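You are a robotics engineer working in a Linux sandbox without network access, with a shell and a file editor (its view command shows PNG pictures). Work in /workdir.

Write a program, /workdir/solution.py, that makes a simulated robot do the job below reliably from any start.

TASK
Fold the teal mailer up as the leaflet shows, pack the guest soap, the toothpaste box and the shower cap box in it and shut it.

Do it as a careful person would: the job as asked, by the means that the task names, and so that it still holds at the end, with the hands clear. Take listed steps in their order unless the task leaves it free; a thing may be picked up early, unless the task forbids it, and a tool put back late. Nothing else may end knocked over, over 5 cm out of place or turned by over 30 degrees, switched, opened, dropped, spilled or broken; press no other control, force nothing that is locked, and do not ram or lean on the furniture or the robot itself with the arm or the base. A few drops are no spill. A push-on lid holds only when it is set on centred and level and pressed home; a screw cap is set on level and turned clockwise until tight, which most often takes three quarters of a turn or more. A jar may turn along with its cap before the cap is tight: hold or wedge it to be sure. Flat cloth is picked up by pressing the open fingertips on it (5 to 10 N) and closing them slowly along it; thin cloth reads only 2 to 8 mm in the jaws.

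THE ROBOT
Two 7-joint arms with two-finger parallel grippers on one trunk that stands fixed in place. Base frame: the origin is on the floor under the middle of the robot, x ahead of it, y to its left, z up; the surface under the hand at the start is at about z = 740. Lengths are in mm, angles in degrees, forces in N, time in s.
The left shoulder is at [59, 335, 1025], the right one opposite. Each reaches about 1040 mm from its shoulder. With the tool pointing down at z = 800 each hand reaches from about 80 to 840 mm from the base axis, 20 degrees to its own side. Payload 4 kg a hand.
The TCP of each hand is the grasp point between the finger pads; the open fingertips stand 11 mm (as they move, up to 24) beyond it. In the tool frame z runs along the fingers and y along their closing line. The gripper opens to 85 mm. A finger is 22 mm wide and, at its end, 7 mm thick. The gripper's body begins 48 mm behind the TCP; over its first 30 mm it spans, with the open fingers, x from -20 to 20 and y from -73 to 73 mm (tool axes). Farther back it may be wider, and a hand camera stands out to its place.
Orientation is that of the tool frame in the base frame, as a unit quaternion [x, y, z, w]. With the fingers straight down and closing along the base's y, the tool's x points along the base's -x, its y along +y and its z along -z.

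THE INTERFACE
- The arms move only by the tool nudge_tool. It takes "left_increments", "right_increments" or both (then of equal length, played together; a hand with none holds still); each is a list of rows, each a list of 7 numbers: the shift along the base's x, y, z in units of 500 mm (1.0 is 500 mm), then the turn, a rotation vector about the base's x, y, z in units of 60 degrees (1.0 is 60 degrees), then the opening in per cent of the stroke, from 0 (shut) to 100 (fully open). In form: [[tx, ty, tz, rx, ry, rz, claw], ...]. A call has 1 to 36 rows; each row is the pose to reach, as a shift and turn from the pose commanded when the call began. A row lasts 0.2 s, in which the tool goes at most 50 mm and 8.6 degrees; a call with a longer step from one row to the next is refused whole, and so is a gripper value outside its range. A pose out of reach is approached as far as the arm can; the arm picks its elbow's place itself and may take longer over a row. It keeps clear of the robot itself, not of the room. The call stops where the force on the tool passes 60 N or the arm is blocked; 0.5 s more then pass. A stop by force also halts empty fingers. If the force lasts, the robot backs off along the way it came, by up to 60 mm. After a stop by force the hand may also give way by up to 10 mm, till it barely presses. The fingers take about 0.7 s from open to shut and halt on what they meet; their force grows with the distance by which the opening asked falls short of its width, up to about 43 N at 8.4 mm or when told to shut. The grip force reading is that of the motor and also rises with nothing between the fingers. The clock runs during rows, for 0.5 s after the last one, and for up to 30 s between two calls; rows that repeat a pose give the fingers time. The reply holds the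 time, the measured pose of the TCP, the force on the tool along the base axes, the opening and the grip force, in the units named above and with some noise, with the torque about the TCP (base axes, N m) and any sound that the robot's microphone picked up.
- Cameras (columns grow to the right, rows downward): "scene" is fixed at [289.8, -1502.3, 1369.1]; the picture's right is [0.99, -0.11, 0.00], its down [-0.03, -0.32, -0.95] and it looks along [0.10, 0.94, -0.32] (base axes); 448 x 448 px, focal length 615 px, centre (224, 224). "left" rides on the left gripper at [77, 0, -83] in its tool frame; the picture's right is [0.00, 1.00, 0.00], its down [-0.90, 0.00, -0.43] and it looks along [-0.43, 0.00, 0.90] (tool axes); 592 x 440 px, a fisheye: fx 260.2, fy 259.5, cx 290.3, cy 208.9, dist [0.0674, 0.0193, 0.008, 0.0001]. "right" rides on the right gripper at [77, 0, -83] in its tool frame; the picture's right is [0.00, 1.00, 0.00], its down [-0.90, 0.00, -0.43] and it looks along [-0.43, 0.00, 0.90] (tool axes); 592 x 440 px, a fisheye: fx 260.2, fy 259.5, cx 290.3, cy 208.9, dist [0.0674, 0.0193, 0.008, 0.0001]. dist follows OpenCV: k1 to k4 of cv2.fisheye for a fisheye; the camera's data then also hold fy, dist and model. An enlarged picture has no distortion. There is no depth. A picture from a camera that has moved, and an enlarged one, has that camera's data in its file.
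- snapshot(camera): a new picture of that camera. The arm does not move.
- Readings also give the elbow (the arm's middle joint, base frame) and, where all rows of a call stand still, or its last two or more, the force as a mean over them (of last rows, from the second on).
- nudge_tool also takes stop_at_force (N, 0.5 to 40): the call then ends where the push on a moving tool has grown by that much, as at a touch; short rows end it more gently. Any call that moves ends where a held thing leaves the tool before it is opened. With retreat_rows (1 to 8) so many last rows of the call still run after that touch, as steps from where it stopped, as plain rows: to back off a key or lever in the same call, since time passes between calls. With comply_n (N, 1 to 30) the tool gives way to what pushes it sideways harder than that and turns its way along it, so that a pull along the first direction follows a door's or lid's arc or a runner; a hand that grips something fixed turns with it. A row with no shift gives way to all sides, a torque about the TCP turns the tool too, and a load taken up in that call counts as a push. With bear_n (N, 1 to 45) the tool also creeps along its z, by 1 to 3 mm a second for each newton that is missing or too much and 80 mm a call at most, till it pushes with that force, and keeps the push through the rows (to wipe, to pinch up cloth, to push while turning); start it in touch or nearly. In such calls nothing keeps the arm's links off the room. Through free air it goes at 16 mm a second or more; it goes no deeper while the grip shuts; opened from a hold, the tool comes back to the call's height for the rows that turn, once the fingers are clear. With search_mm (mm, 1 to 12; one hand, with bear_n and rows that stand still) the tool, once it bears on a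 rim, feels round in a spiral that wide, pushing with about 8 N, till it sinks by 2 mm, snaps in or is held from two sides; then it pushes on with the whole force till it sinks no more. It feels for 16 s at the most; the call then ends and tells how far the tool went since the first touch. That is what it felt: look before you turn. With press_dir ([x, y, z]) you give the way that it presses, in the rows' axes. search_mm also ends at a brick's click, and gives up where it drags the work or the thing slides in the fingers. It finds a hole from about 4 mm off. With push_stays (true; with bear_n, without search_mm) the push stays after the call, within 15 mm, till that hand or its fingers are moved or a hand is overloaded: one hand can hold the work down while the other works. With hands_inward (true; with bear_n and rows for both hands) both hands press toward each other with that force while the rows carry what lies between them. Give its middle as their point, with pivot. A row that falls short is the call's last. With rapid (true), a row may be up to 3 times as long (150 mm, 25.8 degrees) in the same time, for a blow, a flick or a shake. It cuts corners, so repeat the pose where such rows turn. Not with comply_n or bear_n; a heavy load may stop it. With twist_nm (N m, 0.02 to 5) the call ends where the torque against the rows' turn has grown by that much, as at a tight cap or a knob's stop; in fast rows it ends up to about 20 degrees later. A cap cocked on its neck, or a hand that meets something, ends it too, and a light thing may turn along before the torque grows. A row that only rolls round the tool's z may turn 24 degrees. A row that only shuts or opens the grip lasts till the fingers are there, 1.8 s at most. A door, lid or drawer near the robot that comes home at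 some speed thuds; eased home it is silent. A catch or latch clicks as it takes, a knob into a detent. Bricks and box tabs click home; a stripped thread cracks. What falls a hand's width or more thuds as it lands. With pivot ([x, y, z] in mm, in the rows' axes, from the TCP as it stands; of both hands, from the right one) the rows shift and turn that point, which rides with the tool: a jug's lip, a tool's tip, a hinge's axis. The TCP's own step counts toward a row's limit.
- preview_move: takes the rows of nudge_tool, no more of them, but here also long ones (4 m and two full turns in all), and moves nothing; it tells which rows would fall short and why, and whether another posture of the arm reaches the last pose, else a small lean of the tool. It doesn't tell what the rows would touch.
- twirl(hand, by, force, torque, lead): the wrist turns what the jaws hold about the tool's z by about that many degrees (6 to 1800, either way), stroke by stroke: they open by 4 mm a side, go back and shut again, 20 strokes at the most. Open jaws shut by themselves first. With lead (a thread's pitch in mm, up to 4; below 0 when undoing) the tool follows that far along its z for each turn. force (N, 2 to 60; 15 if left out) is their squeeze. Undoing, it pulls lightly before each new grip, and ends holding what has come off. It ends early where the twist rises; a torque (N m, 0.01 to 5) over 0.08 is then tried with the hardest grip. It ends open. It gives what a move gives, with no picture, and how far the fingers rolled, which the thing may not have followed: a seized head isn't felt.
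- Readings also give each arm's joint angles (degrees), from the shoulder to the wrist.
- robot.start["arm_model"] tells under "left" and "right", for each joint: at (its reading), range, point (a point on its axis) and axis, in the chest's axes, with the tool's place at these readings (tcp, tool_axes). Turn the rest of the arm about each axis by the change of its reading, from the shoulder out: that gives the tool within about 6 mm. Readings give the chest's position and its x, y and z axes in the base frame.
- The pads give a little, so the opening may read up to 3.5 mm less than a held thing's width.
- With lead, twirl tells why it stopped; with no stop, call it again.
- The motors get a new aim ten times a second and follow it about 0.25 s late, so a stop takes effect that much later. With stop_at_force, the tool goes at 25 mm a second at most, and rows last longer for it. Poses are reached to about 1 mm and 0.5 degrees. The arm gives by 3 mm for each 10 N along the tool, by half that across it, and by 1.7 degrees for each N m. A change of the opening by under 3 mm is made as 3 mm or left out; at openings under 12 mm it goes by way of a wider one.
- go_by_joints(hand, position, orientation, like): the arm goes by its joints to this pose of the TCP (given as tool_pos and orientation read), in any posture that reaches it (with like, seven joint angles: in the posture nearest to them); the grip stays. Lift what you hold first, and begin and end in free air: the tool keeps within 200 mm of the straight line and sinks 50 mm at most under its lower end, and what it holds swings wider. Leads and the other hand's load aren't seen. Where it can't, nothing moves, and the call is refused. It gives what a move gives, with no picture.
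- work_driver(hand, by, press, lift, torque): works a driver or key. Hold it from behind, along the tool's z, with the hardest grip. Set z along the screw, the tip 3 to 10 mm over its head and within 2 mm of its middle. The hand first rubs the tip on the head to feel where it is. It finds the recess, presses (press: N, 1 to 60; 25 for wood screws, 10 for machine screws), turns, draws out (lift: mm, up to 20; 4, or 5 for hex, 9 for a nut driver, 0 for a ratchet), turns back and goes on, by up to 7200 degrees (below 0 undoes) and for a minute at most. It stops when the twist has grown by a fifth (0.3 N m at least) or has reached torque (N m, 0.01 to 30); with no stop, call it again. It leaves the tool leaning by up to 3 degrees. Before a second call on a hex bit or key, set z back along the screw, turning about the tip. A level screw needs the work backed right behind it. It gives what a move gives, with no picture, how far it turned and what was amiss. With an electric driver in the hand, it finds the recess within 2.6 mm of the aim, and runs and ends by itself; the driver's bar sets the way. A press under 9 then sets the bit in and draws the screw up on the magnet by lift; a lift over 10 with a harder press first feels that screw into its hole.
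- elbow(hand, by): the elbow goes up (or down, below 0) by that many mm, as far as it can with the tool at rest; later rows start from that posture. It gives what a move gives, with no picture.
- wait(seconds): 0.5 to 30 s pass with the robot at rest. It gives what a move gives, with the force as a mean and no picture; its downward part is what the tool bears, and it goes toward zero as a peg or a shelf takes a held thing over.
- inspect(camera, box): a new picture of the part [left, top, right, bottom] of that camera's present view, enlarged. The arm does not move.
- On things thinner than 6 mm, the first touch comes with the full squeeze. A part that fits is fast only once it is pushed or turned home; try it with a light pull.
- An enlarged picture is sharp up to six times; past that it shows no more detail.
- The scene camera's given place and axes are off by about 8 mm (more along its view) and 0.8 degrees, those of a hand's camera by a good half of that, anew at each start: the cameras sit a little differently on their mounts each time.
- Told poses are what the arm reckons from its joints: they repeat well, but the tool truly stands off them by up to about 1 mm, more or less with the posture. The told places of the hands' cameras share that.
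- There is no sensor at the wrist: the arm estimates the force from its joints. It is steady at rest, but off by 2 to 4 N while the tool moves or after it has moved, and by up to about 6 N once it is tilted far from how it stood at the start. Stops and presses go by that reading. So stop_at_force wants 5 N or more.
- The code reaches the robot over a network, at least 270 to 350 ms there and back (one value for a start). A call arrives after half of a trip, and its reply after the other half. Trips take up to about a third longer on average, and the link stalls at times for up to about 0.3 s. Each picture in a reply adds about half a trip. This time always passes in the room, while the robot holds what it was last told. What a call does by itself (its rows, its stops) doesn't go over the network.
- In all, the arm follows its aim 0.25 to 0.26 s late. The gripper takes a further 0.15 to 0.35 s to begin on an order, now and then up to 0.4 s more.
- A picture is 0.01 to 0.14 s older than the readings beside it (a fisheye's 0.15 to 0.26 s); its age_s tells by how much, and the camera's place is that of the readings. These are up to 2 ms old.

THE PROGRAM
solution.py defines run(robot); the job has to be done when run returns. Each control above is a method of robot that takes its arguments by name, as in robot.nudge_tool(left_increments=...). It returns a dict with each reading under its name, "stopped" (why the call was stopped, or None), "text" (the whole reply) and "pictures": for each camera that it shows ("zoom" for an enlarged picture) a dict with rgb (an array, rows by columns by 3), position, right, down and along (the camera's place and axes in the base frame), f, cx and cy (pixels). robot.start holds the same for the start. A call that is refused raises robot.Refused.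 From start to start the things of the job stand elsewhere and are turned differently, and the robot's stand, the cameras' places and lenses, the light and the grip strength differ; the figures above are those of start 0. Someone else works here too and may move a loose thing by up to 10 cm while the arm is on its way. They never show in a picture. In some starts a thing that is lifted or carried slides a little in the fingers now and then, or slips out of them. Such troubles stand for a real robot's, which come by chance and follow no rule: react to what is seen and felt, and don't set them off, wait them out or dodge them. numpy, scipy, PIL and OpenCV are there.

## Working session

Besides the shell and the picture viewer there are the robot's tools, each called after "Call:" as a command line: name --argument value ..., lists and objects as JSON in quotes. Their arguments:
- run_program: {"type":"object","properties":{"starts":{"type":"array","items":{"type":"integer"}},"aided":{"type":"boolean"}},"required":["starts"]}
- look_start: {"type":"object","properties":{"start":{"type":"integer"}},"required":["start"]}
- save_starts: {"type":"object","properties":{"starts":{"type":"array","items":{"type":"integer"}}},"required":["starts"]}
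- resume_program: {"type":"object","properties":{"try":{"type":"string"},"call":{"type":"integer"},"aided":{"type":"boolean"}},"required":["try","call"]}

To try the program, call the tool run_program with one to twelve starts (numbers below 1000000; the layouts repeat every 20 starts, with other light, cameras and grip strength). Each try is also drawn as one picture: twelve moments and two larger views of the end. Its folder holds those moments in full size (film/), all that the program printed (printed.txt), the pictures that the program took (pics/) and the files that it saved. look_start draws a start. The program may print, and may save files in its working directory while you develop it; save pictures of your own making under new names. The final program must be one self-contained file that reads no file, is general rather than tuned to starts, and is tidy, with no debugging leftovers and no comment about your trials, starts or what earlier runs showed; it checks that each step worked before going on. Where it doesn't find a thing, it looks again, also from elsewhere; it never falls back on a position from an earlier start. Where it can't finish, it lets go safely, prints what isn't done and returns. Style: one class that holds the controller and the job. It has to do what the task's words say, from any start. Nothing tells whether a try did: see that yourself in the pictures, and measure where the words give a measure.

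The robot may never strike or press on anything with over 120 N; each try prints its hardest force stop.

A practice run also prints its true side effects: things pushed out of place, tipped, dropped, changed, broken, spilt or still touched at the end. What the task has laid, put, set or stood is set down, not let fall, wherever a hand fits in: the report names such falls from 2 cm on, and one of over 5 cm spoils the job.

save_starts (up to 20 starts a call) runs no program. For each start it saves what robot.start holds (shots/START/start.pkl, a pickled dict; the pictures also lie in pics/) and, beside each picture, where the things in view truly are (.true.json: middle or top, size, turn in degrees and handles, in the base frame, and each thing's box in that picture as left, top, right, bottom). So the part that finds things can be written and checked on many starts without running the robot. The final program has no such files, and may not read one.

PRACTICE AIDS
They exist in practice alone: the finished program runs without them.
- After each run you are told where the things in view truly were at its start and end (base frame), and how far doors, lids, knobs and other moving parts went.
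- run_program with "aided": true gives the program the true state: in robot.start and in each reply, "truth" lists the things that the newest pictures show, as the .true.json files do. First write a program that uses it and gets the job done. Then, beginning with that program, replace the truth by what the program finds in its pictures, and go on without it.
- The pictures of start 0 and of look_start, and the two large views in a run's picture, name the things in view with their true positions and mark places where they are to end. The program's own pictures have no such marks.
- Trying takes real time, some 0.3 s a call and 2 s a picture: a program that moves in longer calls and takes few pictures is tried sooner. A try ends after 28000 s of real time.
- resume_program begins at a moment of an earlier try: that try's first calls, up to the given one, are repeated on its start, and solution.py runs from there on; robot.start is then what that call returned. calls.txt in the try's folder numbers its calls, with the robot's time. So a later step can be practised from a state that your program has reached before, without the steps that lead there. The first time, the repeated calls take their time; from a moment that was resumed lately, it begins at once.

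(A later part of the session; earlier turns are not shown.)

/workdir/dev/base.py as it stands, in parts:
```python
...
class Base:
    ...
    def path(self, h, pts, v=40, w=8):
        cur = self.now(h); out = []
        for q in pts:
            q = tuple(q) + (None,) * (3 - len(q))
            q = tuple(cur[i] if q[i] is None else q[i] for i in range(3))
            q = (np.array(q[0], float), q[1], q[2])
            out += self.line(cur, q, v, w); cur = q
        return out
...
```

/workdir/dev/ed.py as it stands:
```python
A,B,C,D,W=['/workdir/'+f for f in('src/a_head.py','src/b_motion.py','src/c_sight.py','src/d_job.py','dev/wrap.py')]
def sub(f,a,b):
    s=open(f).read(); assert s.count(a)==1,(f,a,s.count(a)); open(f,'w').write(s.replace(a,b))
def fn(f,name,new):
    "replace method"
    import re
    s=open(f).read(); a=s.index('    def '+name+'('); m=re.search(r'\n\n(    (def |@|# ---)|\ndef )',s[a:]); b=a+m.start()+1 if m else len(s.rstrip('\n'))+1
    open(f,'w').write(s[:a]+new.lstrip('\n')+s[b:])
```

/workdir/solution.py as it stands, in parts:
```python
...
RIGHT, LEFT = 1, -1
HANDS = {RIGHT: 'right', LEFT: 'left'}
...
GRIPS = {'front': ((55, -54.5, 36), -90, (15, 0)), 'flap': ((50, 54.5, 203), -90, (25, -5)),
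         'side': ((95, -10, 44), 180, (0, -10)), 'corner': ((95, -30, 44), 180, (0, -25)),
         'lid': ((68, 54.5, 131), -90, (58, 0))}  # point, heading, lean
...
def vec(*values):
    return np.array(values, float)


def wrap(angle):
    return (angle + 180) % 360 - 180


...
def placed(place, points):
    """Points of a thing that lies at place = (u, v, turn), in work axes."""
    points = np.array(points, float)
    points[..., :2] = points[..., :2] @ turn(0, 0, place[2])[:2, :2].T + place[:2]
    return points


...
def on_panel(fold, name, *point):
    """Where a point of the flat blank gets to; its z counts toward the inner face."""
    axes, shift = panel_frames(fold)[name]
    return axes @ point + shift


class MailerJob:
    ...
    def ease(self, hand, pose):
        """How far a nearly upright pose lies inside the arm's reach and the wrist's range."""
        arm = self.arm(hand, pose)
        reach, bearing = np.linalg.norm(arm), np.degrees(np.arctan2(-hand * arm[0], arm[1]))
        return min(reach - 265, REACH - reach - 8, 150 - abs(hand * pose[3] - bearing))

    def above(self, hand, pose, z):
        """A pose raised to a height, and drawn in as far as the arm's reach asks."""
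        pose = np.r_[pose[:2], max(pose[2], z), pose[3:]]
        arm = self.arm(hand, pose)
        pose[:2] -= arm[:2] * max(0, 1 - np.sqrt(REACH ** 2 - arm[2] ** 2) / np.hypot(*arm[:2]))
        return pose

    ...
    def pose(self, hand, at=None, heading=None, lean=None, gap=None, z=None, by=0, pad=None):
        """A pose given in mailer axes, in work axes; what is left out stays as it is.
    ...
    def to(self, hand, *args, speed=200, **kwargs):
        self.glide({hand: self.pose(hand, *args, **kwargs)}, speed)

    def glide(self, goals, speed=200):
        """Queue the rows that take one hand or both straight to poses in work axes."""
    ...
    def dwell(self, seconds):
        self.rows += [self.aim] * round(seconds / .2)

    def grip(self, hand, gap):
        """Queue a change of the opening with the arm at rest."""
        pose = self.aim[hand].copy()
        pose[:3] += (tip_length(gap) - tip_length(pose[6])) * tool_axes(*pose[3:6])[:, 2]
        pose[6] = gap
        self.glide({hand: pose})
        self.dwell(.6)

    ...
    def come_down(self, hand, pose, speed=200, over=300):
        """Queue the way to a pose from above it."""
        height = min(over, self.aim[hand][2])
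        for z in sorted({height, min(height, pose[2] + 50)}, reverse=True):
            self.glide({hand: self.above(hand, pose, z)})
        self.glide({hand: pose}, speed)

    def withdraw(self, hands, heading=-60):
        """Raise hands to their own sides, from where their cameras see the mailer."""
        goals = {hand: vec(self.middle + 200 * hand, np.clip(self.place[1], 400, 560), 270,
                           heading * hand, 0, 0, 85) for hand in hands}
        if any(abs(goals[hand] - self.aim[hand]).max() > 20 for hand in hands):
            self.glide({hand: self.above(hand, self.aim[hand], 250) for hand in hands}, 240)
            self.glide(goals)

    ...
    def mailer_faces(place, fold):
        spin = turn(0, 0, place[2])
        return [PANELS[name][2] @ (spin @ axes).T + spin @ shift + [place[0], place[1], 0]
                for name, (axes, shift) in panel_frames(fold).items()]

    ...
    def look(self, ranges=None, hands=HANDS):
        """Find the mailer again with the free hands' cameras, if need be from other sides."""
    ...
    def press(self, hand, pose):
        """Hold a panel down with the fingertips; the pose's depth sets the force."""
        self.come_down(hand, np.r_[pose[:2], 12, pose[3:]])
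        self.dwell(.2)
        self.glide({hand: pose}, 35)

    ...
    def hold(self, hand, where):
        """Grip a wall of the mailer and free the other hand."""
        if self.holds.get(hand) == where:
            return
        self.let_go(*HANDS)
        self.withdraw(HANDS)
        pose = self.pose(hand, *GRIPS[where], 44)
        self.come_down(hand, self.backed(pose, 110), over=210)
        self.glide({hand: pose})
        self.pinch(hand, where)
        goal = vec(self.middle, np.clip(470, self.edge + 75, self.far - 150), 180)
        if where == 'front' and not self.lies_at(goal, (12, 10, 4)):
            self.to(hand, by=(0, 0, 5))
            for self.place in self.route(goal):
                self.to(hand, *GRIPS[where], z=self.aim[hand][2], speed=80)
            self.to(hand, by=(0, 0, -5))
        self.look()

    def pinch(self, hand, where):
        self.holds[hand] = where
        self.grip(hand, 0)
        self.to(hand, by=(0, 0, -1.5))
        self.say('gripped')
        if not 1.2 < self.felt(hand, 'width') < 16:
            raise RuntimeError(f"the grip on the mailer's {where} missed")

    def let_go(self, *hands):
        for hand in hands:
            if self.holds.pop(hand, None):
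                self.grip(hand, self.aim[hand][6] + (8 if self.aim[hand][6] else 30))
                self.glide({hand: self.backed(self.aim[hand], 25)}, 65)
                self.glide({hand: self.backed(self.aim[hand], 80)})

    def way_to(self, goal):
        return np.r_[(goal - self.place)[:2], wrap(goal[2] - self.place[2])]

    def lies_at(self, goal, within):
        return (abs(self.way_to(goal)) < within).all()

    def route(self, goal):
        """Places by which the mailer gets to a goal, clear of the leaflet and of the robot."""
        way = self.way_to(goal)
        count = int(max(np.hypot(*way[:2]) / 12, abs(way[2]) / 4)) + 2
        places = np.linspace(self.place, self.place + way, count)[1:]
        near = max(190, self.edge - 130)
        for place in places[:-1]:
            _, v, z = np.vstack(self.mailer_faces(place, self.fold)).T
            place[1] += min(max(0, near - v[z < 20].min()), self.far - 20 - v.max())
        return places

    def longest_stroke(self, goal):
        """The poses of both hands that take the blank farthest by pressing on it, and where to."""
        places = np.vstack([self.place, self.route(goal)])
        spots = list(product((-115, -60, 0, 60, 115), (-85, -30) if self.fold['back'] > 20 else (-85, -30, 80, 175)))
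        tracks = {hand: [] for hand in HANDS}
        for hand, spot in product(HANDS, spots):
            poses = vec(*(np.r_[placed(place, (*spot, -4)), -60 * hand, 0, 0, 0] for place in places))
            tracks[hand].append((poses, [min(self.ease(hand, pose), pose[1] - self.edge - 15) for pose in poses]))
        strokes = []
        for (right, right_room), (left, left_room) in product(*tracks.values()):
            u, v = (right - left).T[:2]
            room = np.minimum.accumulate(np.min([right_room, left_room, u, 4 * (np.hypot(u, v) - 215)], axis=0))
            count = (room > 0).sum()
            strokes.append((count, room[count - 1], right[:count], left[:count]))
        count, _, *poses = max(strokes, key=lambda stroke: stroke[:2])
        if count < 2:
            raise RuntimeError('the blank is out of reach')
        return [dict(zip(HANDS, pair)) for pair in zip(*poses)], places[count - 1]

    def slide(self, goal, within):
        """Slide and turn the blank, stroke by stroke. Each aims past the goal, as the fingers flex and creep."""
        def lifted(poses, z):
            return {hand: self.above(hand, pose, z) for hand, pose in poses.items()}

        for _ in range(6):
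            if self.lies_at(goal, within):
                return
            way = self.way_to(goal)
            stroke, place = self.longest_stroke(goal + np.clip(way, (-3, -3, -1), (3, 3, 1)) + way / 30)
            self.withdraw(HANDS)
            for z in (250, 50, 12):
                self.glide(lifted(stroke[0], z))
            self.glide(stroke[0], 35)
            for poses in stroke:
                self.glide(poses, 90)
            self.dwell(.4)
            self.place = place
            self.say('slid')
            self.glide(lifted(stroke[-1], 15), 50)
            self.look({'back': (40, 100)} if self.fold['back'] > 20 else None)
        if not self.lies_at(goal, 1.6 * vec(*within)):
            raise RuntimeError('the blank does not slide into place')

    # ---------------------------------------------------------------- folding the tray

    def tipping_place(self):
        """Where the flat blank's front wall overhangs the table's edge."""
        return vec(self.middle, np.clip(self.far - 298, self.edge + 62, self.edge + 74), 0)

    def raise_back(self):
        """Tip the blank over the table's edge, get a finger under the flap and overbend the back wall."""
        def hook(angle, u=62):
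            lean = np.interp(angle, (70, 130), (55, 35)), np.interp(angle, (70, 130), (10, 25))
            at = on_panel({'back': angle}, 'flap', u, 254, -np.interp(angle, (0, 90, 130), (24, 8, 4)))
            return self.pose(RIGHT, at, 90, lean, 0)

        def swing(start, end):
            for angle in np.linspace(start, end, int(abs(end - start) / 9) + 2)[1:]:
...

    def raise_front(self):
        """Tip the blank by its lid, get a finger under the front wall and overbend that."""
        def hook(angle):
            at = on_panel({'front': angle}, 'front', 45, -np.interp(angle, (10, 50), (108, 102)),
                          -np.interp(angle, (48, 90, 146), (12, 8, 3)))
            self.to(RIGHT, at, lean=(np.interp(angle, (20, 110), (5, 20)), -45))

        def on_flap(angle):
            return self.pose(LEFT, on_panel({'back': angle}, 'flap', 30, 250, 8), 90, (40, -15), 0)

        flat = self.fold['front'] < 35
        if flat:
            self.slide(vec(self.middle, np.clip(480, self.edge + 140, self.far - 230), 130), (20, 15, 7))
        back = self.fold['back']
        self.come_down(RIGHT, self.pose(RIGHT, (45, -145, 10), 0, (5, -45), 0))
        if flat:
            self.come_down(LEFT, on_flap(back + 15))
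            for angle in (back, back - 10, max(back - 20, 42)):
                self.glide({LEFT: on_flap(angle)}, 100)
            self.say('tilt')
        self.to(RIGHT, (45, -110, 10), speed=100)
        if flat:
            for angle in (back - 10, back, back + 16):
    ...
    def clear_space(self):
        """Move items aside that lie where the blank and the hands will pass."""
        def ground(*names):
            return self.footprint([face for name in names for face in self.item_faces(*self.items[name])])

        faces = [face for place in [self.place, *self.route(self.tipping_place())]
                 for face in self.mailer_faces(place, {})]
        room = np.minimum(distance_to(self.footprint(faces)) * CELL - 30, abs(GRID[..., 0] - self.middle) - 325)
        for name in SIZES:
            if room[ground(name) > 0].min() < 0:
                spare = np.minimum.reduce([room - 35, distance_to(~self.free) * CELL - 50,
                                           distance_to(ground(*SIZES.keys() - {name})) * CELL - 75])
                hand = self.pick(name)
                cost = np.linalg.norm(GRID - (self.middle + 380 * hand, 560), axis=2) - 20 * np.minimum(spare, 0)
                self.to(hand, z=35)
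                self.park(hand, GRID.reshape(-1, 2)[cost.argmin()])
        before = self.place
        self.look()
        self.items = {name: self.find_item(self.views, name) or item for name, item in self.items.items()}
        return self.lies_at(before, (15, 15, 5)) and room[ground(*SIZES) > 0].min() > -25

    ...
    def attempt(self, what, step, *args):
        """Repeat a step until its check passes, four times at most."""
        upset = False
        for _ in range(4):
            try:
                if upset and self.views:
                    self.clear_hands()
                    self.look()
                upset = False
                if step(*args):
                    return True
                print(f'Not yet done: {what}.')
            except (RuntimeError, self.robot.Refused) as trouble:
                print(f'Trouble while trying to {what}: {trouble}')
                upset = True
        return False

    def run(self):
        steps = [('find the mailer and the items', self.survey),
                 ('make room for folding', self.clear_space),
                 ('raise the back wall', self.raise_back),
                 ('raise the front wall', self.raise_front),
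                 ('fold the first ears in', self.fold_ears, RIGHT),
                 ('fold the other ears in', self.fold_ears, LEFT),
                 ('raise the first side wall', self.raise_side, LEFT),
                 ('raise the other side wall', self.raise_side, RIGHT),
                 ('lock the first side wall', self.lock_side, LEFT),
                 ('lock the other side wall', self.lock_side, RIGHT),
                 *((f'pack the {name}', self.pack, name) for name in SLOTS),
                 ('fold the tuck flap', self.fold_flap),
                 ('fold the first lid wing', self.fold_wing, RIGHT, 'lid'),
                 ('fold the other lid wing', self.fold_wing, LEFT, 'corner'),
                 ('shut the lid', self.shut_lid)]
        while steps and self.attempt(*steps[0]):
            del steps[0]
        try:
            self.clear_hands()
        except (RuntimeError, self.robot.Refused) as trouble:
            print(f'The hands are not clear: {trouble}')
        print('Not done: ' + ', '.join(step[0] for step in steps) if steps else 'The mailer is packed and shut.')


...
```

```bash
cd /workdir && dev/lg 13 2 3 38 | grep -v '?' | sed -E 's/ w[0-9]+ g[0-9]+//g'; dev/lg 18 2 2 24 | sed -E 's/ w[0-9]+ g[0-9]+//g'
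```

```text
== runs/036_start13 00:25
STEP 2 raise the back wall #24 t=40 real=32
 slid #26 R(118,176,2) F(-3,-5,10) L(1,-25,3) F(4,4,12)
 !27 left hand out of reach, approached as far as the arm can: row 5 (row 5: the arm would meet the other arm; short by 28.0 mm and 0.0 degrees)
 !28 left hand out of reach, approached as far as the arm can: row 2 (row 2: the arm would meet the other arm; short by 15.0 mm and 0.0 degrees)
 !29 left hand out of reach, approached as far as the arm can: row 1 (row 1: the arm would meet the other arm; short by 5.0 mm and 0.0 degrees)
 !30 left hand out of reach, approached as far as the arm can: row 1 (row 1: the arm would meet the other arm; short by 8.0 mm and 0.0 degrees)
 !31 left hand out of reach, approached as far as the arm can: row 1 (row 1: the arm would meet the other arm; short by 19.0 mm and 0.0 degrees)
 !32 left hand out of reach, approached as far as the arm can: row 1 (row 1: the arm would meet the other arm; short by 18.0 mm and 0.0 degrees)
Trouble while trying to raise the back wall: a pose is out of reach
 !33 left hand out of reach, approached as far as the arm can: row 1 (row 1: the arm would meet the other arm; short by 26.0 mm and 0.0 degrees)
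 !34 left hand out of reach, approached as far as the arm can: row 2 (row 2: the arm would meet the other arm; short by 17.0 mm and 0.0 degrees)
 !35 left hand out of reach, approached as far as the arm can: row 1 (row 1: the arm would meet the other arm; short by 6.0 mm and 0.0 degrees)
 !36 left hand out of reach, approached as far as the arm can: row 1 (row 1: the arm would meet the other arm; short by 10.0 mm and 0.0 degrees)
 !37 left hand out of reach, approached as far as the arm can: row 1 (row 1: the arm would meet the other arm; short by 10.0 mm and 0.0 degrees)
 !38 left hand out of reach, approached as far as the arm can: row 1 (row 1: the arm would meet the other arm; short by 9.0 mm and 0.0 degrees)
Trouble while trying to raise the back wall: a pose is out of reach
 seesaw #40 R(112,255,13) F(0,-1,-1) L(0,-102,2) F(-1,3,12) tilt1
 first #41 R(62,117,192) F(1,-1,-3) L(0,-9,2) F(-1,4,20)
 hold #42 R(62,244,68) F(0,-1,-2) L(190,3,3) F(3,1,21)
 over #44 R(63,-108,116) F(2,-1,-3) L(190,2,3) F(3,1,21)
 look #48 (-11,467,-47) err(-0.0,-1.3,0.3)
Not yet done: raise the back wall.
 slid #49 R(117,175,2) F(-3,-4,10) L(113,83,3) F(5,-2,10)
 look #52 (19,437,-8) err(-0.1,-1.5,-0.6)
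 slid #53 R(114,79,2) F(-6,1,12) L(112,177,3) F(4,-2,9)
 look #56 (29,443,-1) err(0.1,-1.6,-0.6)
 seesaw #58 R(112,254,13) F(0,-2,-1) L(-1,-102,-3) F(0,1,5) tilt13
 first #59 R(62,116,192) F(4,-2,-2) L(-1,-9,2) F(1,3,19) back=68/0 lid=11/0
 hold #60 R(62,243,69) F(1,-2,-1) L(190,0,5) F(-2,2,25) back=27/0
 over #62 R(63,-110,117) F(2,0,-1) L(190,0,5) F(-2,2,26) lid=13/0 be-=-4/0
 look #67 (28,442,0) err(0.3,-0.3,0.2)
== runs/036_start18 00:25
STEP 2 raise the back wall #33 t=56 real=47
 slid #35 R(60,179,2) F(4,-1,9) L(58,-25,2) F(7,0,15)
 look #38 (-35,342,-37) err(-0.5,0.2,0.4)
 slid #39 R(116,180,2) F(6,0,10) L(114,181,2) F(5,-1,11)
 look #42 (8,303,-9) err(-0.5,-0.3,0.2)
 slid #43 R(114,180,2) F(4,0,9) L(114,181,2) F(5,-1,11)
 look #46 (27,290,-1) err(0.4,-1.0,0.0)
 seesaw #48 R(112,255,12) F(1,1,-1) L(0,-102,-3) F(0,-2,3) tilt12
 ?50 right elbow (460,-414,1124) q (-11,77,-20,54,-36,70,111)
 ahead #50 R(63,254,12) F(1,1,-2) L(-3,88,2) F(-6,-2,12)
 look #53 (30,407,6) err(-0.7,-0.4,-0.3)
 first #54 R(63,115,191) F(2,1,-1) L(-1,-9,2) F(-3,2,18)
 ?55 left force (-1,1,30)
 hold #55 R(62,242,68) F(2,1,-1) L(189,1,5) F(-1,1,30)
 over #57 R(63,-109,116) F(2,1,0) L(189,1,5) F(-1,1,30)
 look #62 (31,407,6) err(-0.2,0.0,0.2)
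Not yet done: raise the back wall.
 slid #63 R(114,85,2) F(6,2,12) L(116,179,2) F(4,1,10)
 look #66 (30,293,-1) err(0.1,0.4,0.3)
 seesaw #68 R(112,255,12) F(1,1,-1) L(1,-102,-2) F(2,-1,4) tilt11
 ahead #70 R(61,254,12) F(1,2,-1) L(-3,89,2) F(-5,0,11)
 look #73 (35,408,6) err(-0.5,0.0,-0.0)
 first #74 R(61,117,191) F(2,2,-2) L(-1,-9,2) F(-1,3,19)
 hold #75 R(61,244,68) F(1,2,0) L(190,1,4) F(-2,0,27)
```

```bash
cd /workdir; grep -E "seesaw|ahead|first" runs/036_start18/log.txt runs/035_start9/log.txt runs/036_start13/log.txt runs/035_start16/log.txt runs/034_start6/log.txt | grep -v STEP | sed -E 's/ R\(.*err/ err/; s/runs.//; s/.log.txt: +/ /' | head -24;  dev/lg 13 3 3 12 | grep -v '?' | sed -E 's/ w[0-9]+ g[0-9]+//g' | cut -c1-150
```

```text
036_start18 seesaw #48 err(0.4,2.0,0.0) tilt12
036_start18 ahead #50 err(-4.6,4.0,-7.0)
036_start18 first #54 err(-0.7,-0.4,-0.3)
036_start18 seesaw #68 err(0.1,1.4,0.3) tilt11
036_start18 ahead #70 err(-4.9,2.0,-6.7)
036_start18 first #74 err(0.5,1.0,-0.0)
036_start18 seesaw #88 err(0.2,2.0,0.6) tilt12
036_start18 ahead #89 err(-1.8,5.0,-5.4)
036_start18 first #93 err(2.2,0.5,-1.8)
036_start18 seesaw #107 err(0.3,1.7,-0.3) tilt12
036_start18 ahead #109 err(-5.7,0.0,-7.3)
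036_start18 first #113 err(-0.2,-0.5,-0.2)
036_start18/log.txt:Not done: raise the back wall, raise the front wall, fold the first ears in, fold the other ears in, raise the first side wall, raise the other side wall, lock the first side wall, lock the other side wall, pack the guest soap, pack the toothpaste box, pack the shower cap box, fold the tuck flap, fold the first lid wing, fold the other lid wing, shut the lid
035_start9 seesaw #84 err(1.1,1.1,0.3) tilt10
035_start9 ahead #85 err(6.1,26.0,-2.7)
035_start9 first #86 err(6.1,26.0,-2.7)
035_start9 seesaw #111 err(0.8,0.9,0.4) tilt8
035_start9 ahead #113 err(6.8,30.0,-3.6)
035_start9 first #114 err(6.8,30.0,-3.6)
035_start9 seesaw #140 err(0.7,0.9,0.0) tilt8
035_start9 ahead #142 err(6.7,25.0,-4.0)
035_start9 first #143 err(6.7,25.0,-4.0)
035_start9 seesaw #168 err(0.6,1.2,0.5) tilt9
035_start9 ahead #169 err(6.6,27.0,-2.5)
== runs/036_start13 00:27
STEP 3 raise the front wall #67 t=184 real=176
 slid #68 R(113,-33,2) F(-8,1,14) L(114,-26,2) F(6,3,14)
 look #71 (30,450,15) err(-0.4,-0.4,-0.3)
 slid #72 R(112,-87,2) F(-7,2,15) L(115,-26,2) F(6,6,15)
 look #75 (30,452,17) err(-0.4,-0.2,-0.0)
 slid #76 R(113,-88,2) F(-7,1,15) L(116,-26,2) F(3,5,16)
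 look #79 (30,453,19) err(-0.8,-0.8,0.4)
Trouble while trying to raise the front wall: the blank is out of reach
 look #81 (30,453,19) err(-0.7,-0.7,0.3)
Trouble while trying to raise the front wall: the blank is out of reach
 look #83 (30,453,19) err(-0.6,-0.6,0.3)
Trouble while trying to raise the front wall: the blank is out of reach
```

```bash
cd /workdir && cat > /tmp/e.py <<'EOF'
import sys; sys.path.insert(0,'dev')
from ed import *
fn(D,'route','''
    def route(self, goal):
        """Places by which the mailer gets to a goal, clear of the leaflet and of the robot."""
        way = self.way_to(goal)
        count = int(max(np.hypot(*way[:2]) / 9, abs(way[2]) / 3.5)) + 3
        places = np.linspace(self.place, self.place + way, count)
        near = max(190, self.edge - 130)
        for place in places[1:-1]:
            _, v, z = np.vstack(self.mailer_faces(place, self.fold)).T
            place[1] += min(max(0, near - v[z < 20].min()), self.far - 20 - v.max())
        return places
''')
fn(D,'longest_stroke','''
    def two_hand_stroke(self, places):
        """The poses in which both hands, pressing on the flat blank, take it farthest along these places."""
        tracks, strokes = {hand: [] for hand in HANDS}, []
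        for hand, u, v in product(HANDS, (-115, -60, 0, 60, 115), (-80, 0, 80, 175)):
            poses = vec(*(np.r_[placed(place, (u, v, -4)), -60 * hand, 0, 0, 0] for place in places))
            tracks[hand].append((poses, [min(self.ease(hand, pose), pose[1] - self.edge - 15) for pose in poses]))
        for (right, right_room), (left, left_room) in product(*tracks.values()):
            room = np.minimum.accumulate(np.min([right_room, left_room, right[:, 0] - left[:, 0] - 180], axis=0))
            count = (room > 0).sum()
            strokes.append((count, room[count - 1], right[:count], left[:count]))
        count, _, *poses = max(strokes, key=lambda stroke: stroke[:2])
        if count < 2:
            raise RuntimeError('the blank is out of reach')
        return [dict(zip(HANDS, pair)) for pair in zip(*poses)]

    @staticmethod
    def one_hand_stroke(places):
        """The poses of the open left hand on a side wall. The blank only turns while it slides, so they swerve."""
        swerve = np.outer(np.sin(np.linspace(0, np.pi, len(places))), (0, 20, 0))
        return [{LEFT: np.r_[placed(place, (-130, -10, -8)), wrap(place[2] - 90), 0, 0, 66]}
                for place in places + swerve]
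''')
fn(D,'slide','''
    def slide(self, goal, within):
        """Slide and turn the blank, stroke by stroke. Each aims past the goal, as the fingers flex and creep."""
        def lifted(poses, z):
            return {hand: self.above(hand, pose, z) for hand, pose in poses.items()}

        for _ in range(6):
            if self.lies_at(goal, within):
                return
            way, flat = self.way_to(goal), self.fold['back'] < 20
            slack = vec(3, 3, 1) if flat else vec(6, 6, 5)
            places = self.route(goal + np.clip(way, -slack, slack) + way / 12)
            stroke = self.two_hand_stroke(places) if flat else self.one_hand_stroke(places)
            self.withdraw(HANDS)
            for z in (250, 50, 12):
                self.glide(lifted(stroke[0], z))
            self.glide(stroke[0], 35)
            for poses in stroke:
                self.glide(poses, 55)
            self.dwell(.4)
            self.place = places[len(stroke) - 1]
            #> slid
            self.glide(lifted(stroke[-1], 15), 50)
            self.look(None if flat else {'back': (20, 100)})
        if not self.lies_at(goal, 1.6 * vec(*within)):
            raise RuntimeError('the blank does not slide into place')
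''')
fn(D,'raise_back','''
    def turning_place(self, angle):
        return vec(self.middle, max(470, self.edge + 135), angle)

    def under_flap(self, angle, u=62):
        """The right hand's pose under the tuck flap, with the back wall at this angle."""
        lean = np.interp(angle, (70, 130), (55, 35)), np.interp(angle, (70, 130), (10, 25))
        at = on_panel({'back': angle}, 'flap', u, 254, -np.interp(angle, (0, 90, 130), (24, 8, 4)))
        return self.pose(RIGHT, at, 90, lean, 0)

    def bend_back(self, start, peak, seconds):
        """Swing the lid up by its flap and let it spring back about half way."""
        for a, b, rest in (start, peak, seconds), (peak, peak / 2 - 15, 0):
            for angle in np.linspace(a, b, int(abs(b - a) / 9) + 2)[1:]:
                self.glide({RIGHT: self.under_flap(angle)})
            self.dwell(rest)
            #> swung
        self.glide({RIGHT: self.under_flap(angle, 130)})
        self.to(LEFT, z=15, speed=50)
        self.fold['back'] = peak / 2
        self.look({'back': (0, 110)})
        return self.fold['back']

    def lift_lid(self):
        """Tip the blank over the table's edge, get a finger under its flap and crease the back wall."""
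        self.slide(self.tipping_place(), (15, 6, 4))
        self.come_down(RIGHT, self.under_flap(9.5, 112))
        self.press(LEFT, self.pose(LEFT, (0, -102, -4), 0, (0, 0), 85))
        #> seesaw
        self.glide({RIGHT: self.under_flap(9.5)}, 100)
        self.to(LEFT, z=6, speed=25)
        self.to(LEFT, z=25)
        self.press(LEFT, self.pose(LEFT, (0, -25, -8), -70, (0, 0), 48))
        return self.bend_back(9.5, 90, 2) > 28

    def raise_back(self):
        self.slide(self.turning_place(0), (35, 25, 12))
        start = self.fold['back'] - 12
        self.press(LEFT, self.pose(LEFT, (190, 0, -8), -90, (15, 0), 70))
        self.come_down(RIGHT, self.under_flap(start, 112))
        self.glide({RIGHT: self.under_flap(start)}, 100)
        return self.bend_back(start, 146, 5) > 62
''')
sub(D,"self.slide(vec(self.middle, np.clip(480, self.edge + 140, self.far - 230), 130), (20, 15, 7))","self.slide(self.turning_place(133), (30, 20, 9))")
sub(D,'''        faces = [face for place in [self.place, *self.route(self.tipping_place())]
                 for face in self.mailer_faces(place, {})]
''','''        faces = [face for place in self.route(self.tipping_place()) for face in self.mailer_faces(place, {})]
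''')
sub(D,"if upset and self.views:","if upset and self.free is not None:")
sub(D,"""                 ('raise the back wall', self.raise_back),""","""                 ('lift the lid off the table', self.lift_lid),
                 ('raise the back wall', self.raise_back),""")
EOF
python3 /tmp/e.py && dev/mk say=1 last=5 && python3 -c "import ast;ast.parse(open('solution.py').read())"
```

```text
(no output)
```

Call:
run_program --starts '[13,18]' --aided true

```text
start 13: the program ran to its end; ended at 364 s after 131 calls; force stops 0; side effects: none; picture: runs/037_start13/film.png
truly, at the start (base frame, mm): teal mailer middle [622.0, 151.0, 741.0], turned 133.0 degrees; guest soap middle [556.0, 440.0, 749.0], turned 161.0 degrees; teal mailer inside top [619.0, 148.0, 743.0], turned 133.0 degrees; toothpaste box middle [467.0, -282.0, 749.0], turned -172.0 degrees; shower cap box middle [736.0, 379.0, 748.0], turned 71.0 degrees; teal mailer right inner wall middle [486.0, 296.0, 741.0], turned to 0.0 degrees (shut 90.0, open 0.0); teal mailer tuck flap middle [438.0, -21.0, 741.0], turned to -0.0 degrees (shut 90.0, open 0.0); teal mailer right wall top middle [509.0, 271.0, 741.0], turned to 0.0 degrees (shut 90.0, open 0.0); teal mailer right outer wall middle [533.0, 246.0, 741.0], turned to -0.0 degrees (shut 90.0, open 0.0); teal mailer right back ear middle [479.0, 180.0, 741.0], turned to 0.0 degrees (shut 90.0, open 0.0); teal mailer lid middle [497.0, 34.0, 741.0], turned to -0.0 degrees (shut 90.0, open 0.0); teal mailer right lid wing middle [422.0, 115.0, 741.0], turned to 0.0 degrees (shut 90.0, open 0.0); teal mailer right front ear middle [602.0, 295.0, 741.0], turned to -0.0 degrees (shut 90.0, open 0.0); teal mailer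 left lid wing middle [572.0, -46.0, 741.0], turned to 0.0 degrees (shut 90.0, open 0.0); teal mailer back wall middle [559.0, 92.0, 741.0], turned to -0.0 degrees (shut 90.0, open 0.0); teal mailer front wall middle [684.0, 209.0, 741.0], turned to 0.0 degrees (shut 90.0, open 0.0)
truly, at the end (base frame, mm): teal mailer middle [510.0, -36.0, 742.0], turned 41.0 degrees; guest soap middle [556.0, 440.0, 749.0], turned 161.0 degrees; teal mailer inside top [508.0, -33.0, 743.0], turned 41.0 degrees; toothpaste box middle [563.0, -408.0, 749.0], turned -180.0 degrees; shower cap box middle [736.0, 379.0, 748.0], turned 71.0 degrees; teal mailer tuck flap middle [427.0, 60.0, 924.0], turned to 1.3 degrees (shut 90.0, open 0.0); teal mailer right lid wing middle [528.0, 111.0, 849.0], turned to 0.1 degrees (shut 90.0, open 0.0); teal mailer lid middle [446.0, 38.0, 849.0], turned to 1.4 degrees (shut 90.0, open 0.0); teal mailer right back ear middle [556.0, 93.0, 769.0], turned to -1.1 degrees (shut 90.0, open 0.0); teal mailer left front ear middle [477.0, -178.0, 742.0], turned to 0.1 degrees (shut 90.0, open 0.0); teal mailer back wall middle [466.0, 15.0, 771.0], turned to 67.2 degrees (shut 90.0, open 0.0); teal mailer left lid wing middle [363.0, -34.0, 849.0], turned to 0.1 degrees (shut 90.0, open 0.0); teal mailer front wall middle [567.0, -100.0, 742.0], turned to 0.1 degrees (shut 90.0, open 0.0); teal mailer left outer wall middle [413.0, -121.0, 741.0], turned to -0.0 degrees (shut 90.0, open 0.0); teal mailer left wall top middle [387.0, -144.0, 742.0], turned to 0.4 degrees (shut 90.0, open 0.0); teal mailer right outer wall middle [608.0, 50.0, 742.0], turned to 0.0 degrees (shut 90.0, open 0.0)
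truly, parts that move: teal mailer right inner wall turns from 90 (shut) to 0 (open) degrees: 0 at the start, 0 to 0 on the way, -0 at the end; teal mailer tuck flap turns from 90 (shut) to 0 (open) degrees: -0 at the start, -0 to 2.8 on the way, 1.3 at the end; teal mailer right wall top turns from 90 (shut) to 0 (open) degrees: 0 at the start, 0 to 0.1 on the way, 0.1 at the end; teal mailer right outer wall turns from 90 (shut) to 0 (open) degrees: -0 at the start, -0 to -0 on the way, 0 at the end; teal mailer right back ear turns from 90 (shut) to 0 (open) degrees: 0 at the start, -1.1 to 0.1 on the way, -1.1 at the end; teal mailer lid turns from 90 (shut) to 0 (open) degrees: -0 at the start, -0.2 to 14.1 on the way, 1.4 at the end; teal mailer right lid wing turns from 90 (shut) to 0 (open) degrees: 0 at the start, 0 to 0.1 on the way, 0.1 at the end; teal mailer right front ear turns from 90 (shut) to 0 (open) degrees: -0 at the start, -0 to -0 on the way, 0 at the end

start 18: the program ran to its end; ended at 371 s after 123 calls; force stops 0; side effects: guest box front is still touched; picture: runs/037_start18/film.png
truly, at the start (base frame, mm): teal mailer middle [459.0, -61.0, 741.0], turned 165.0 degrees; guest soap middle [427.0, 230.0, 749.0], turned 73.0 degrees; teal mailer inside top [458.0, -65.0, 743.0], turned 165.0 degrees; toothpaste box middle [302.0, -388.0, 749.0], turned 5.0 degrees; shower cap box middle [516.0, 204.0, 748.0], turned 35.0 degrees; teal mailer left lid wing middle [522.0, -254.0, 741.0], turned to 0.0 degrees (shut 90.0, open 0.0); teal mailer left back ear middle [552.0, -173.0, 741.0], turned to 0.0 degrees (shut 90.0, open 0.0); teal mailer back wall middle [437.0, -144.0, 741.0], turned to -0.0 degrees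 (shut 90.0, open 0.0); teal mailer lid middle [415.0, -226.0, 741.0], turned to -0.0 degrees (shut 90.0, open 0.0); teal mailer left outer wall middle [585.0, -94.0, 741.0], turned to -0.0 degrees (shut 90.0, open 0.0); teal mailer tuck flap middle [394.0, -304.0, 741.0], turned to -0.0 degrees (shut 90.0, open 0.0); teal mailer left wall top middle [618.0, -103.0, 741.0], turned to 0.0 degrees (shut 90.0, open 0.0); teal mailer left inner wall middle [651.0, -112.0, 741.0], turned to 0.0 degrees (shut 90.0, open 0.0); teal mailer right lid wing middle [309.0, -198.0, 741.0], turned to 0.0 degrees (shut 90.0, open 0.0); teal mailer right back ear middle [322.0, -112.0, 741.0], turned to 0.0 degrees (shut 90.0, open 0.0); teal mailer left front ear middle [596.0, -10.0, 741.0], turned to -0.0 degrees (shut 90.0, open 0.0)
truly, at the end (base frame, mm): teal mailer middle [469.0, -29.0, 742.0], turned 90.0 degrees; guest soap middle [559.0, 352.0, 749.0], turned -1.0 degrees; teal mailer inside top [465.0, -29.0, 743.0], turned 90.0 degrees; toothpaste box middle [302.0, -388.0, 749.0], turned 5.0 degrees; shower cap box middle [560.0, 452.0, 748.0], turned 0.0 degrees; teal mailer right front ear middle [529.0, 89.0, 772.0], turned to -11.7 degrees (shut 90.0, open 0.0); teal mailer front wall middle [524.0, -29.0, 773.0], turned to 89.8 degrees (shut 90.0, open 0.0); teal mailer right outer wall middle [470.0, 101.0, 742.0], turned to 0.1 degrees (shut 90.0, open 0.0); teal mailer right wall top middle [470.0, 136.0, 742.0], turned to -0.0 degrees (shut 90.0, open 0.0); teal mailer right back ear middle [401.0, 90.0, 768.0], turned to -1.0 degrees (shut 90.0, open 0.0); teal mailer back wall middle [401.0, -29.0, 770.0], turned to 64.0 degrees (shut 90.0, open 0.0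); teal mailer right inner wall middle [470.0, 170.0, 742.0], turned to -0.0 degrees (shut 90.0, open 0.0); teal mailer left front ear middle [500.0, -122.0, 772.0], turned to 95.1 degrees (shut 90.0, open 0.0); teal mailer right lid wing middle [364.0, 82.0, 846.0], turned to 0.0 degrees (shut 90.0, open 0.0); teal mailer lid middle [364.0, -29.0, 846.0], turned to -0.3 degrees (shut 90.0, open 0.0); teal mailer left back ear middle [423.0, -123.0, 779.0], turned to 92.0 degrees (shut 90.0, open 0.0)
truly, parts that move: teal mailer left lid wing turns from 90 (shut) to 0 (open) degrees: 0 at the start, 0 to 0.2 on the way, 0.2 at the end; teal mailer left back ear turns from 90 (shut) to 0 (open) degrees: 0 at the start, -4.5 to 159.1 on the way, 92 at the end; teal mailer back wall turns from 90 (shut) to 0 (open) degrees: -0 at the start, -0.7 to 83.7 on the way, 64 at the end; teal mailer lid turns from 90 (shut) to 0 (open) degrees: -0 at the start, -0.4 to 13.1 on the way, -0.3 at the end; teal mailer left outer wall turns from 90 (shut) to 0 (open) degrees: -0 at the start, -0 to -0 on the way, 0 at the end; teal mailer tuck flap turns from 90 (shut) to 0 (open) degrees: -0 at the start, -0 to 2.6 on the way, 1.2 at the end; teal mailer left wall top turns from 90 (shut) to 0 (open) degrees: 0 at the start, -0.3 to 0.5 on the way, 0.4 at the end; teal mailer left inner wall turns from 90 (shut) to 0 (open) degrees: 0 at the start, 0 to 0.3 on the way, 0.3 at the end
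```

```bash
cd /workdir; dev/lg 13 2 4 70 | grep -v '?' | sed -E 's/ w[0-9]+ g[0-9]+//g; s/ err\([^)]*\)//; s/hand out of reach, approached as far as the arm can//' | cut -c1-130 | head -42; dev/lg 18 2 4 44 | grep -vE 'slid' | sed -E 's/ w[0-9]+ g[0-9]+//g; s/ err\([^)]*\)//; s/ [RL]\([^)]*\) F\([^)]*\)//g' | paste -s | cut -c1-1100
```

```text
== runs/037_start13 00:35
STEP 2 lift the lid off the table #24 t=39 real=28
 slid #26 R(-114,177,-1) F(-1,-4,3) L(65,-78,3) F(4,1,10)
 look #29 (-89,495,-101)
 slid #31 R(62,175,2) F(-4,-3,11) L(117,-75,2) F(6,3,12)
 look #34 (-13,453,-34)
 slid #35 R(114,78,2) F(-6,0,11) L(115,6,3) F(6,2,12)
 look #38 (25,443,-5)
 slid #39 R(112,-2,2) F(-6,3,12) L(116,6,2) F(5,2,11)
 look #42 (31,441,-1)
 seesaw #44 R(112,254,13) F(1,-2,-4) L(0,-102,-2) F(0,2,4) tilt11
 swung #46 R(62,62,201) F(3,0,-2) L(0,-24,2) F(-1,2,18) back=84/0 lid=10/0
 swung #47 R(63,236,86) F(1,-1,-3) L(0,-24,2) F(-1,2,18) back=40/0
 look #52 (31,440,0)
STEP 3 raise the back wall #52 t=128 real=133
 slid #54 L(127,-14,2) F(-7,0,20) back=36/41
 look #59 (32,502,-2) mis0.015
 swung #62 R(63,-110,117) F(1,-1,0) L(190,1,5) F(-1,1,23) lid=14/0
 swung #63 R(62,171,163) F(2,-2,-3) L(190,1,5) F(-1,1,23) back=78/36
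 look #68 (32,503,-2)
STEP 4 raise the front wall #68 t=184 real=179
 slid #71 L(-131,-10,2) F(-6,4,18) back=68/79
 look #75 (91,534,103) back=68/69
 slid #76 L(-131,-16,2) F(3,-4,13) back=67/69
 look #80 (57,522,120) back=67/68
 slid #81 L(-129,-16,2) F(4,-1,15) back=67/68
 look #85 (37,510,131) back=67/72
 !88 left : row 10 (row 10: joint 6 at its end (1 is at the shoulder); short by 6.0 mm and 7.0 degrees)
 !89 left : row 2 (row 2: joint 6 at its end (1 is at the shoulder); short by 4.0 mm and 4.0 degrees)
 !90 left : row 2 (row 2: joint 6 at its end (1 is at the shoulder); short by 5.0 mm and 5.0 degrees)
 !91 left : row 1 (row 1: joint 6 at its end (1 is at the shoulder); short by 4.0 mm and 4.0 degrees)
 !92 left : row 1 (row 1: joint 6 at its end (1 is at the shoulder); short by 3.0 mm and 4.0 degrees)
 !93 left : row 1 (row 1: joint 6 at its end (1 is at the shoulder); short by 3.0 mm and 3.0 degrees)
Trouble while trying to raise the front wall: a pose is out of reach
 look #97 (35,505,130) back=67/72
 !100 left : row 10 (row 10: joint 6 at its end (1 is at the shoulder); short by 4.0 mm and 6.0 degrees)
 !101 left : row 1 (row 1: joint 6 at its end (1 is at the shoulder); short by 4.0 mm and 3.0 degrees)
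 !102 left : row 1 (row 1: joint 6 at its end (1 is at the shoulder); short by 4.0 mm and 3.0 degrees)
 !103 left : row 2 (row 2: joint 6 at its end (1 is at the shoulder); short by 5.0 mm and 5.0 degrees)
 !104 left : row 1 (row 1: joint 6 at its end (1 is at the shoulder); short by 4.0 mm and 4.0 degrees)
 !105 left : row 1 (row 1: joint 6 at its end (1 is at the shoulder); short by 3.0 mm and 4.0 degrees)
Trouble while trying to raise the front wall: a pose is out of reach
== runs/037_start18 00:35	STEP 2 lift the lid off the table #33 t=55 real=40	 look #39 (-67,440,-62)	 look #44 (-2,304,-12)	 look #48 (29,290,-1)	 seesaw #50 tilt11	 swung #52 back=84/0 lid=10/0	 swung #53 back=40/0	 look #58 (29,290,0)	STEP 3 raise the back wall #58 t=138 real=148	 look #66 (35,451,-7) mis0.042	 swung #69 lid=13/0 be-=-4/0	 swung #70 back=78/35	 look #75 (36,452,-7)	STEP 4 raise the front wall #75 t=197 real=201	 !79 left hand out of reach, approached as far as the arm can: row 4 (row 4: the arm would meet the other arm; short by 35.0 mm and 0.0 degrees)	 look #82 (121,508,84) mis0.031 back=68/68	 look #88 (99,504,99) mis0.015 back=68/68	 look #94 (82,501,109) mis0.017 back=68/67	 look #99 (54,487,122) back=68/67	 look #104 (37,476,131) back=68/67	 tilt #107 tilt20 back=67/67	 hold #108 front=25/0 back=67/67	 over #110 front=147/0 back=67/67	 look #114 (37,475,130) back=67/67
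```

```bash
cd /workdir && cat > /tmp/e.py <<'EOF'
import sys,re; sys.path.insert(0,'dev')
from ed import *
s=open(D).read(); a=s.index('    @staticmethod\n    def one_hand_stroke'); b=s.index('    def slide('); open(D,'w').write(s[:a]+s[b:])
sub(D,'''    def two_hand_stroke(self, places):
        """The poses in which both hands, pressing on the flat blank, take it farthest along these places."""
        tracks, strokes = {hand: [] for hand in HANDS}, []
        for hand, u, v in product(HANDS, (-115, -60, 0, 60, 115), (-80, 0, 80, 175)):
''','''    def longest_stroke(self, places):
        """The poses in which both hands, pressing on the blank, take it farthest along these places."""
        tracks, strokes = {hand: [] for hand in HANDS}, []
        flat_rows = (-80, 0, 80, 175) if self.fold['back'] < 20 else (-80, 0)
        for hand, u, v in product(HANDS, (-115, -60, 0, 60, 115), flat_rows):
''')
sub(D,'''            way, flat = self.way_to(goal), self.fold['back'] < 20
            slack = vec(3, 3, 1) if flat else vec(6, 6, 5)
            places = self.route(goal + np.clip(way, -slack, slack) + way / 12)
            stroke = self.two_hand_stroke(places) if flat else self.one_hand_stroke(places)
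''','''            way = self.way_to(goal)
            places = self.route(goal + np.clip(way, (-3, -3, -1), (3, 3, 1)) + way / 8)
            stroke = self.longest_stroke(places)
''')
sub(D,"self.look(None if flat else {'back': (20, 100)})","self.look(None if self.fold['back'] < 20 else {'back': (20, 100)})")
sub(D,"(u, v, -4)), -60 * hand","(u, v, -5)), -60 * hand")
sub(D,'''            for self.place in self.route(goal):
                self.to(hand, *GRIPS[where], z=self.aim[hand][2], speed=80)
''','''            self.carry(hand, goal)
''')
sub(D,'''    def longest_stroke(self''','''    def carry(self, hand, goal):
        """Take the mailer to a goal with the hand that grips it."""
        start, pose = self.place, self.aim[hand]
        for self.place in self.route(goal):
            spin = self.place[2] - start[2]
            point = placed((*self.place[:2], spin), pose[:3] - (*start[:2], 0))
            self.glide({hand: np.r_[point, pose[3] + spin, placed((0, 0, spin), pose[4:6]), pose[6]]}, 80)

    def longest_stroke(self''')
sub(D,'''    def raise_front(self):''','''    def turn_blank(self):
        """Turn the blank by its flap, so that the right hand can get under the front wall."""
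        def flap(angle):
            return on_panel({'back': angle}, 'flap', 0, 260, 0)

        self.come_down(LEFT, self.pose(LEFT, flap(self.fold['back']), 90, (0, 0), 70))
        self.pinch(LEFT, 'flap')
        self.to(LEFT, flap(85), speed=50)
        self.carry(LEFT, self.turning_place(130))
        #> turned
        self.to(LEFT, flap(self.fold['back']), speed=50)
        self.grip(LEFT, 60)
        self.let_go(LEFT)
        self.look({'back': (40, 100)})
        return self.lies_at(self.turning_place(130), (30, 25, 9))

    def raise_front(self):''')
sub(D,"'flap', 30, 250, 8), 90, (40, -15), 0)","'flap', 20, 250, 10), 180, (5, -10), 0)")
sub(D,'''        flat = self.fold['front'] < 35
        if flat:
            self.slide(self.turning_place(133), (30, 20, 9))
        back = self.fold['back']
''','''        flat, back = self.fold['front'] < 35, self.fold['back']
''')
sub(D,"""                 ('raise the front wall', self.raise_front),""","""                 ('turn the blank round', self.turn_blank),
                 ('raise the front wall', self.raise_front),""")
EOF
python3 /tmp/e.py && dev/mk say=1 && python3 -c "import ast;ast.parse(open('solution.py').read())"
cat > dev/sm <<'EOF'
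#!/bin/sh
# dev/sm RUN: troubles of each start of a run
cd /workdir; for d in runs/$1_start*; do echo "== $d"; awk '/^STEP/{k=$2} /^(Trouble|Not|The|END|HALT|Traceback|[A-Za-z]*Error)|FAILED|out of reach|ON SIDE/{print k": "$0}' $d/log.txt | sed -E 's/hand out of reach, approached as far as the arm can: row [0-9]+//; s/\(1 is at the shoulder\)//; s/Trouble while trying to//; s/  +/ /g' | cut -c1-130 | head -${2:-8}; done
EOF
chmod +x dev/sm
```

```text
(no output)
```

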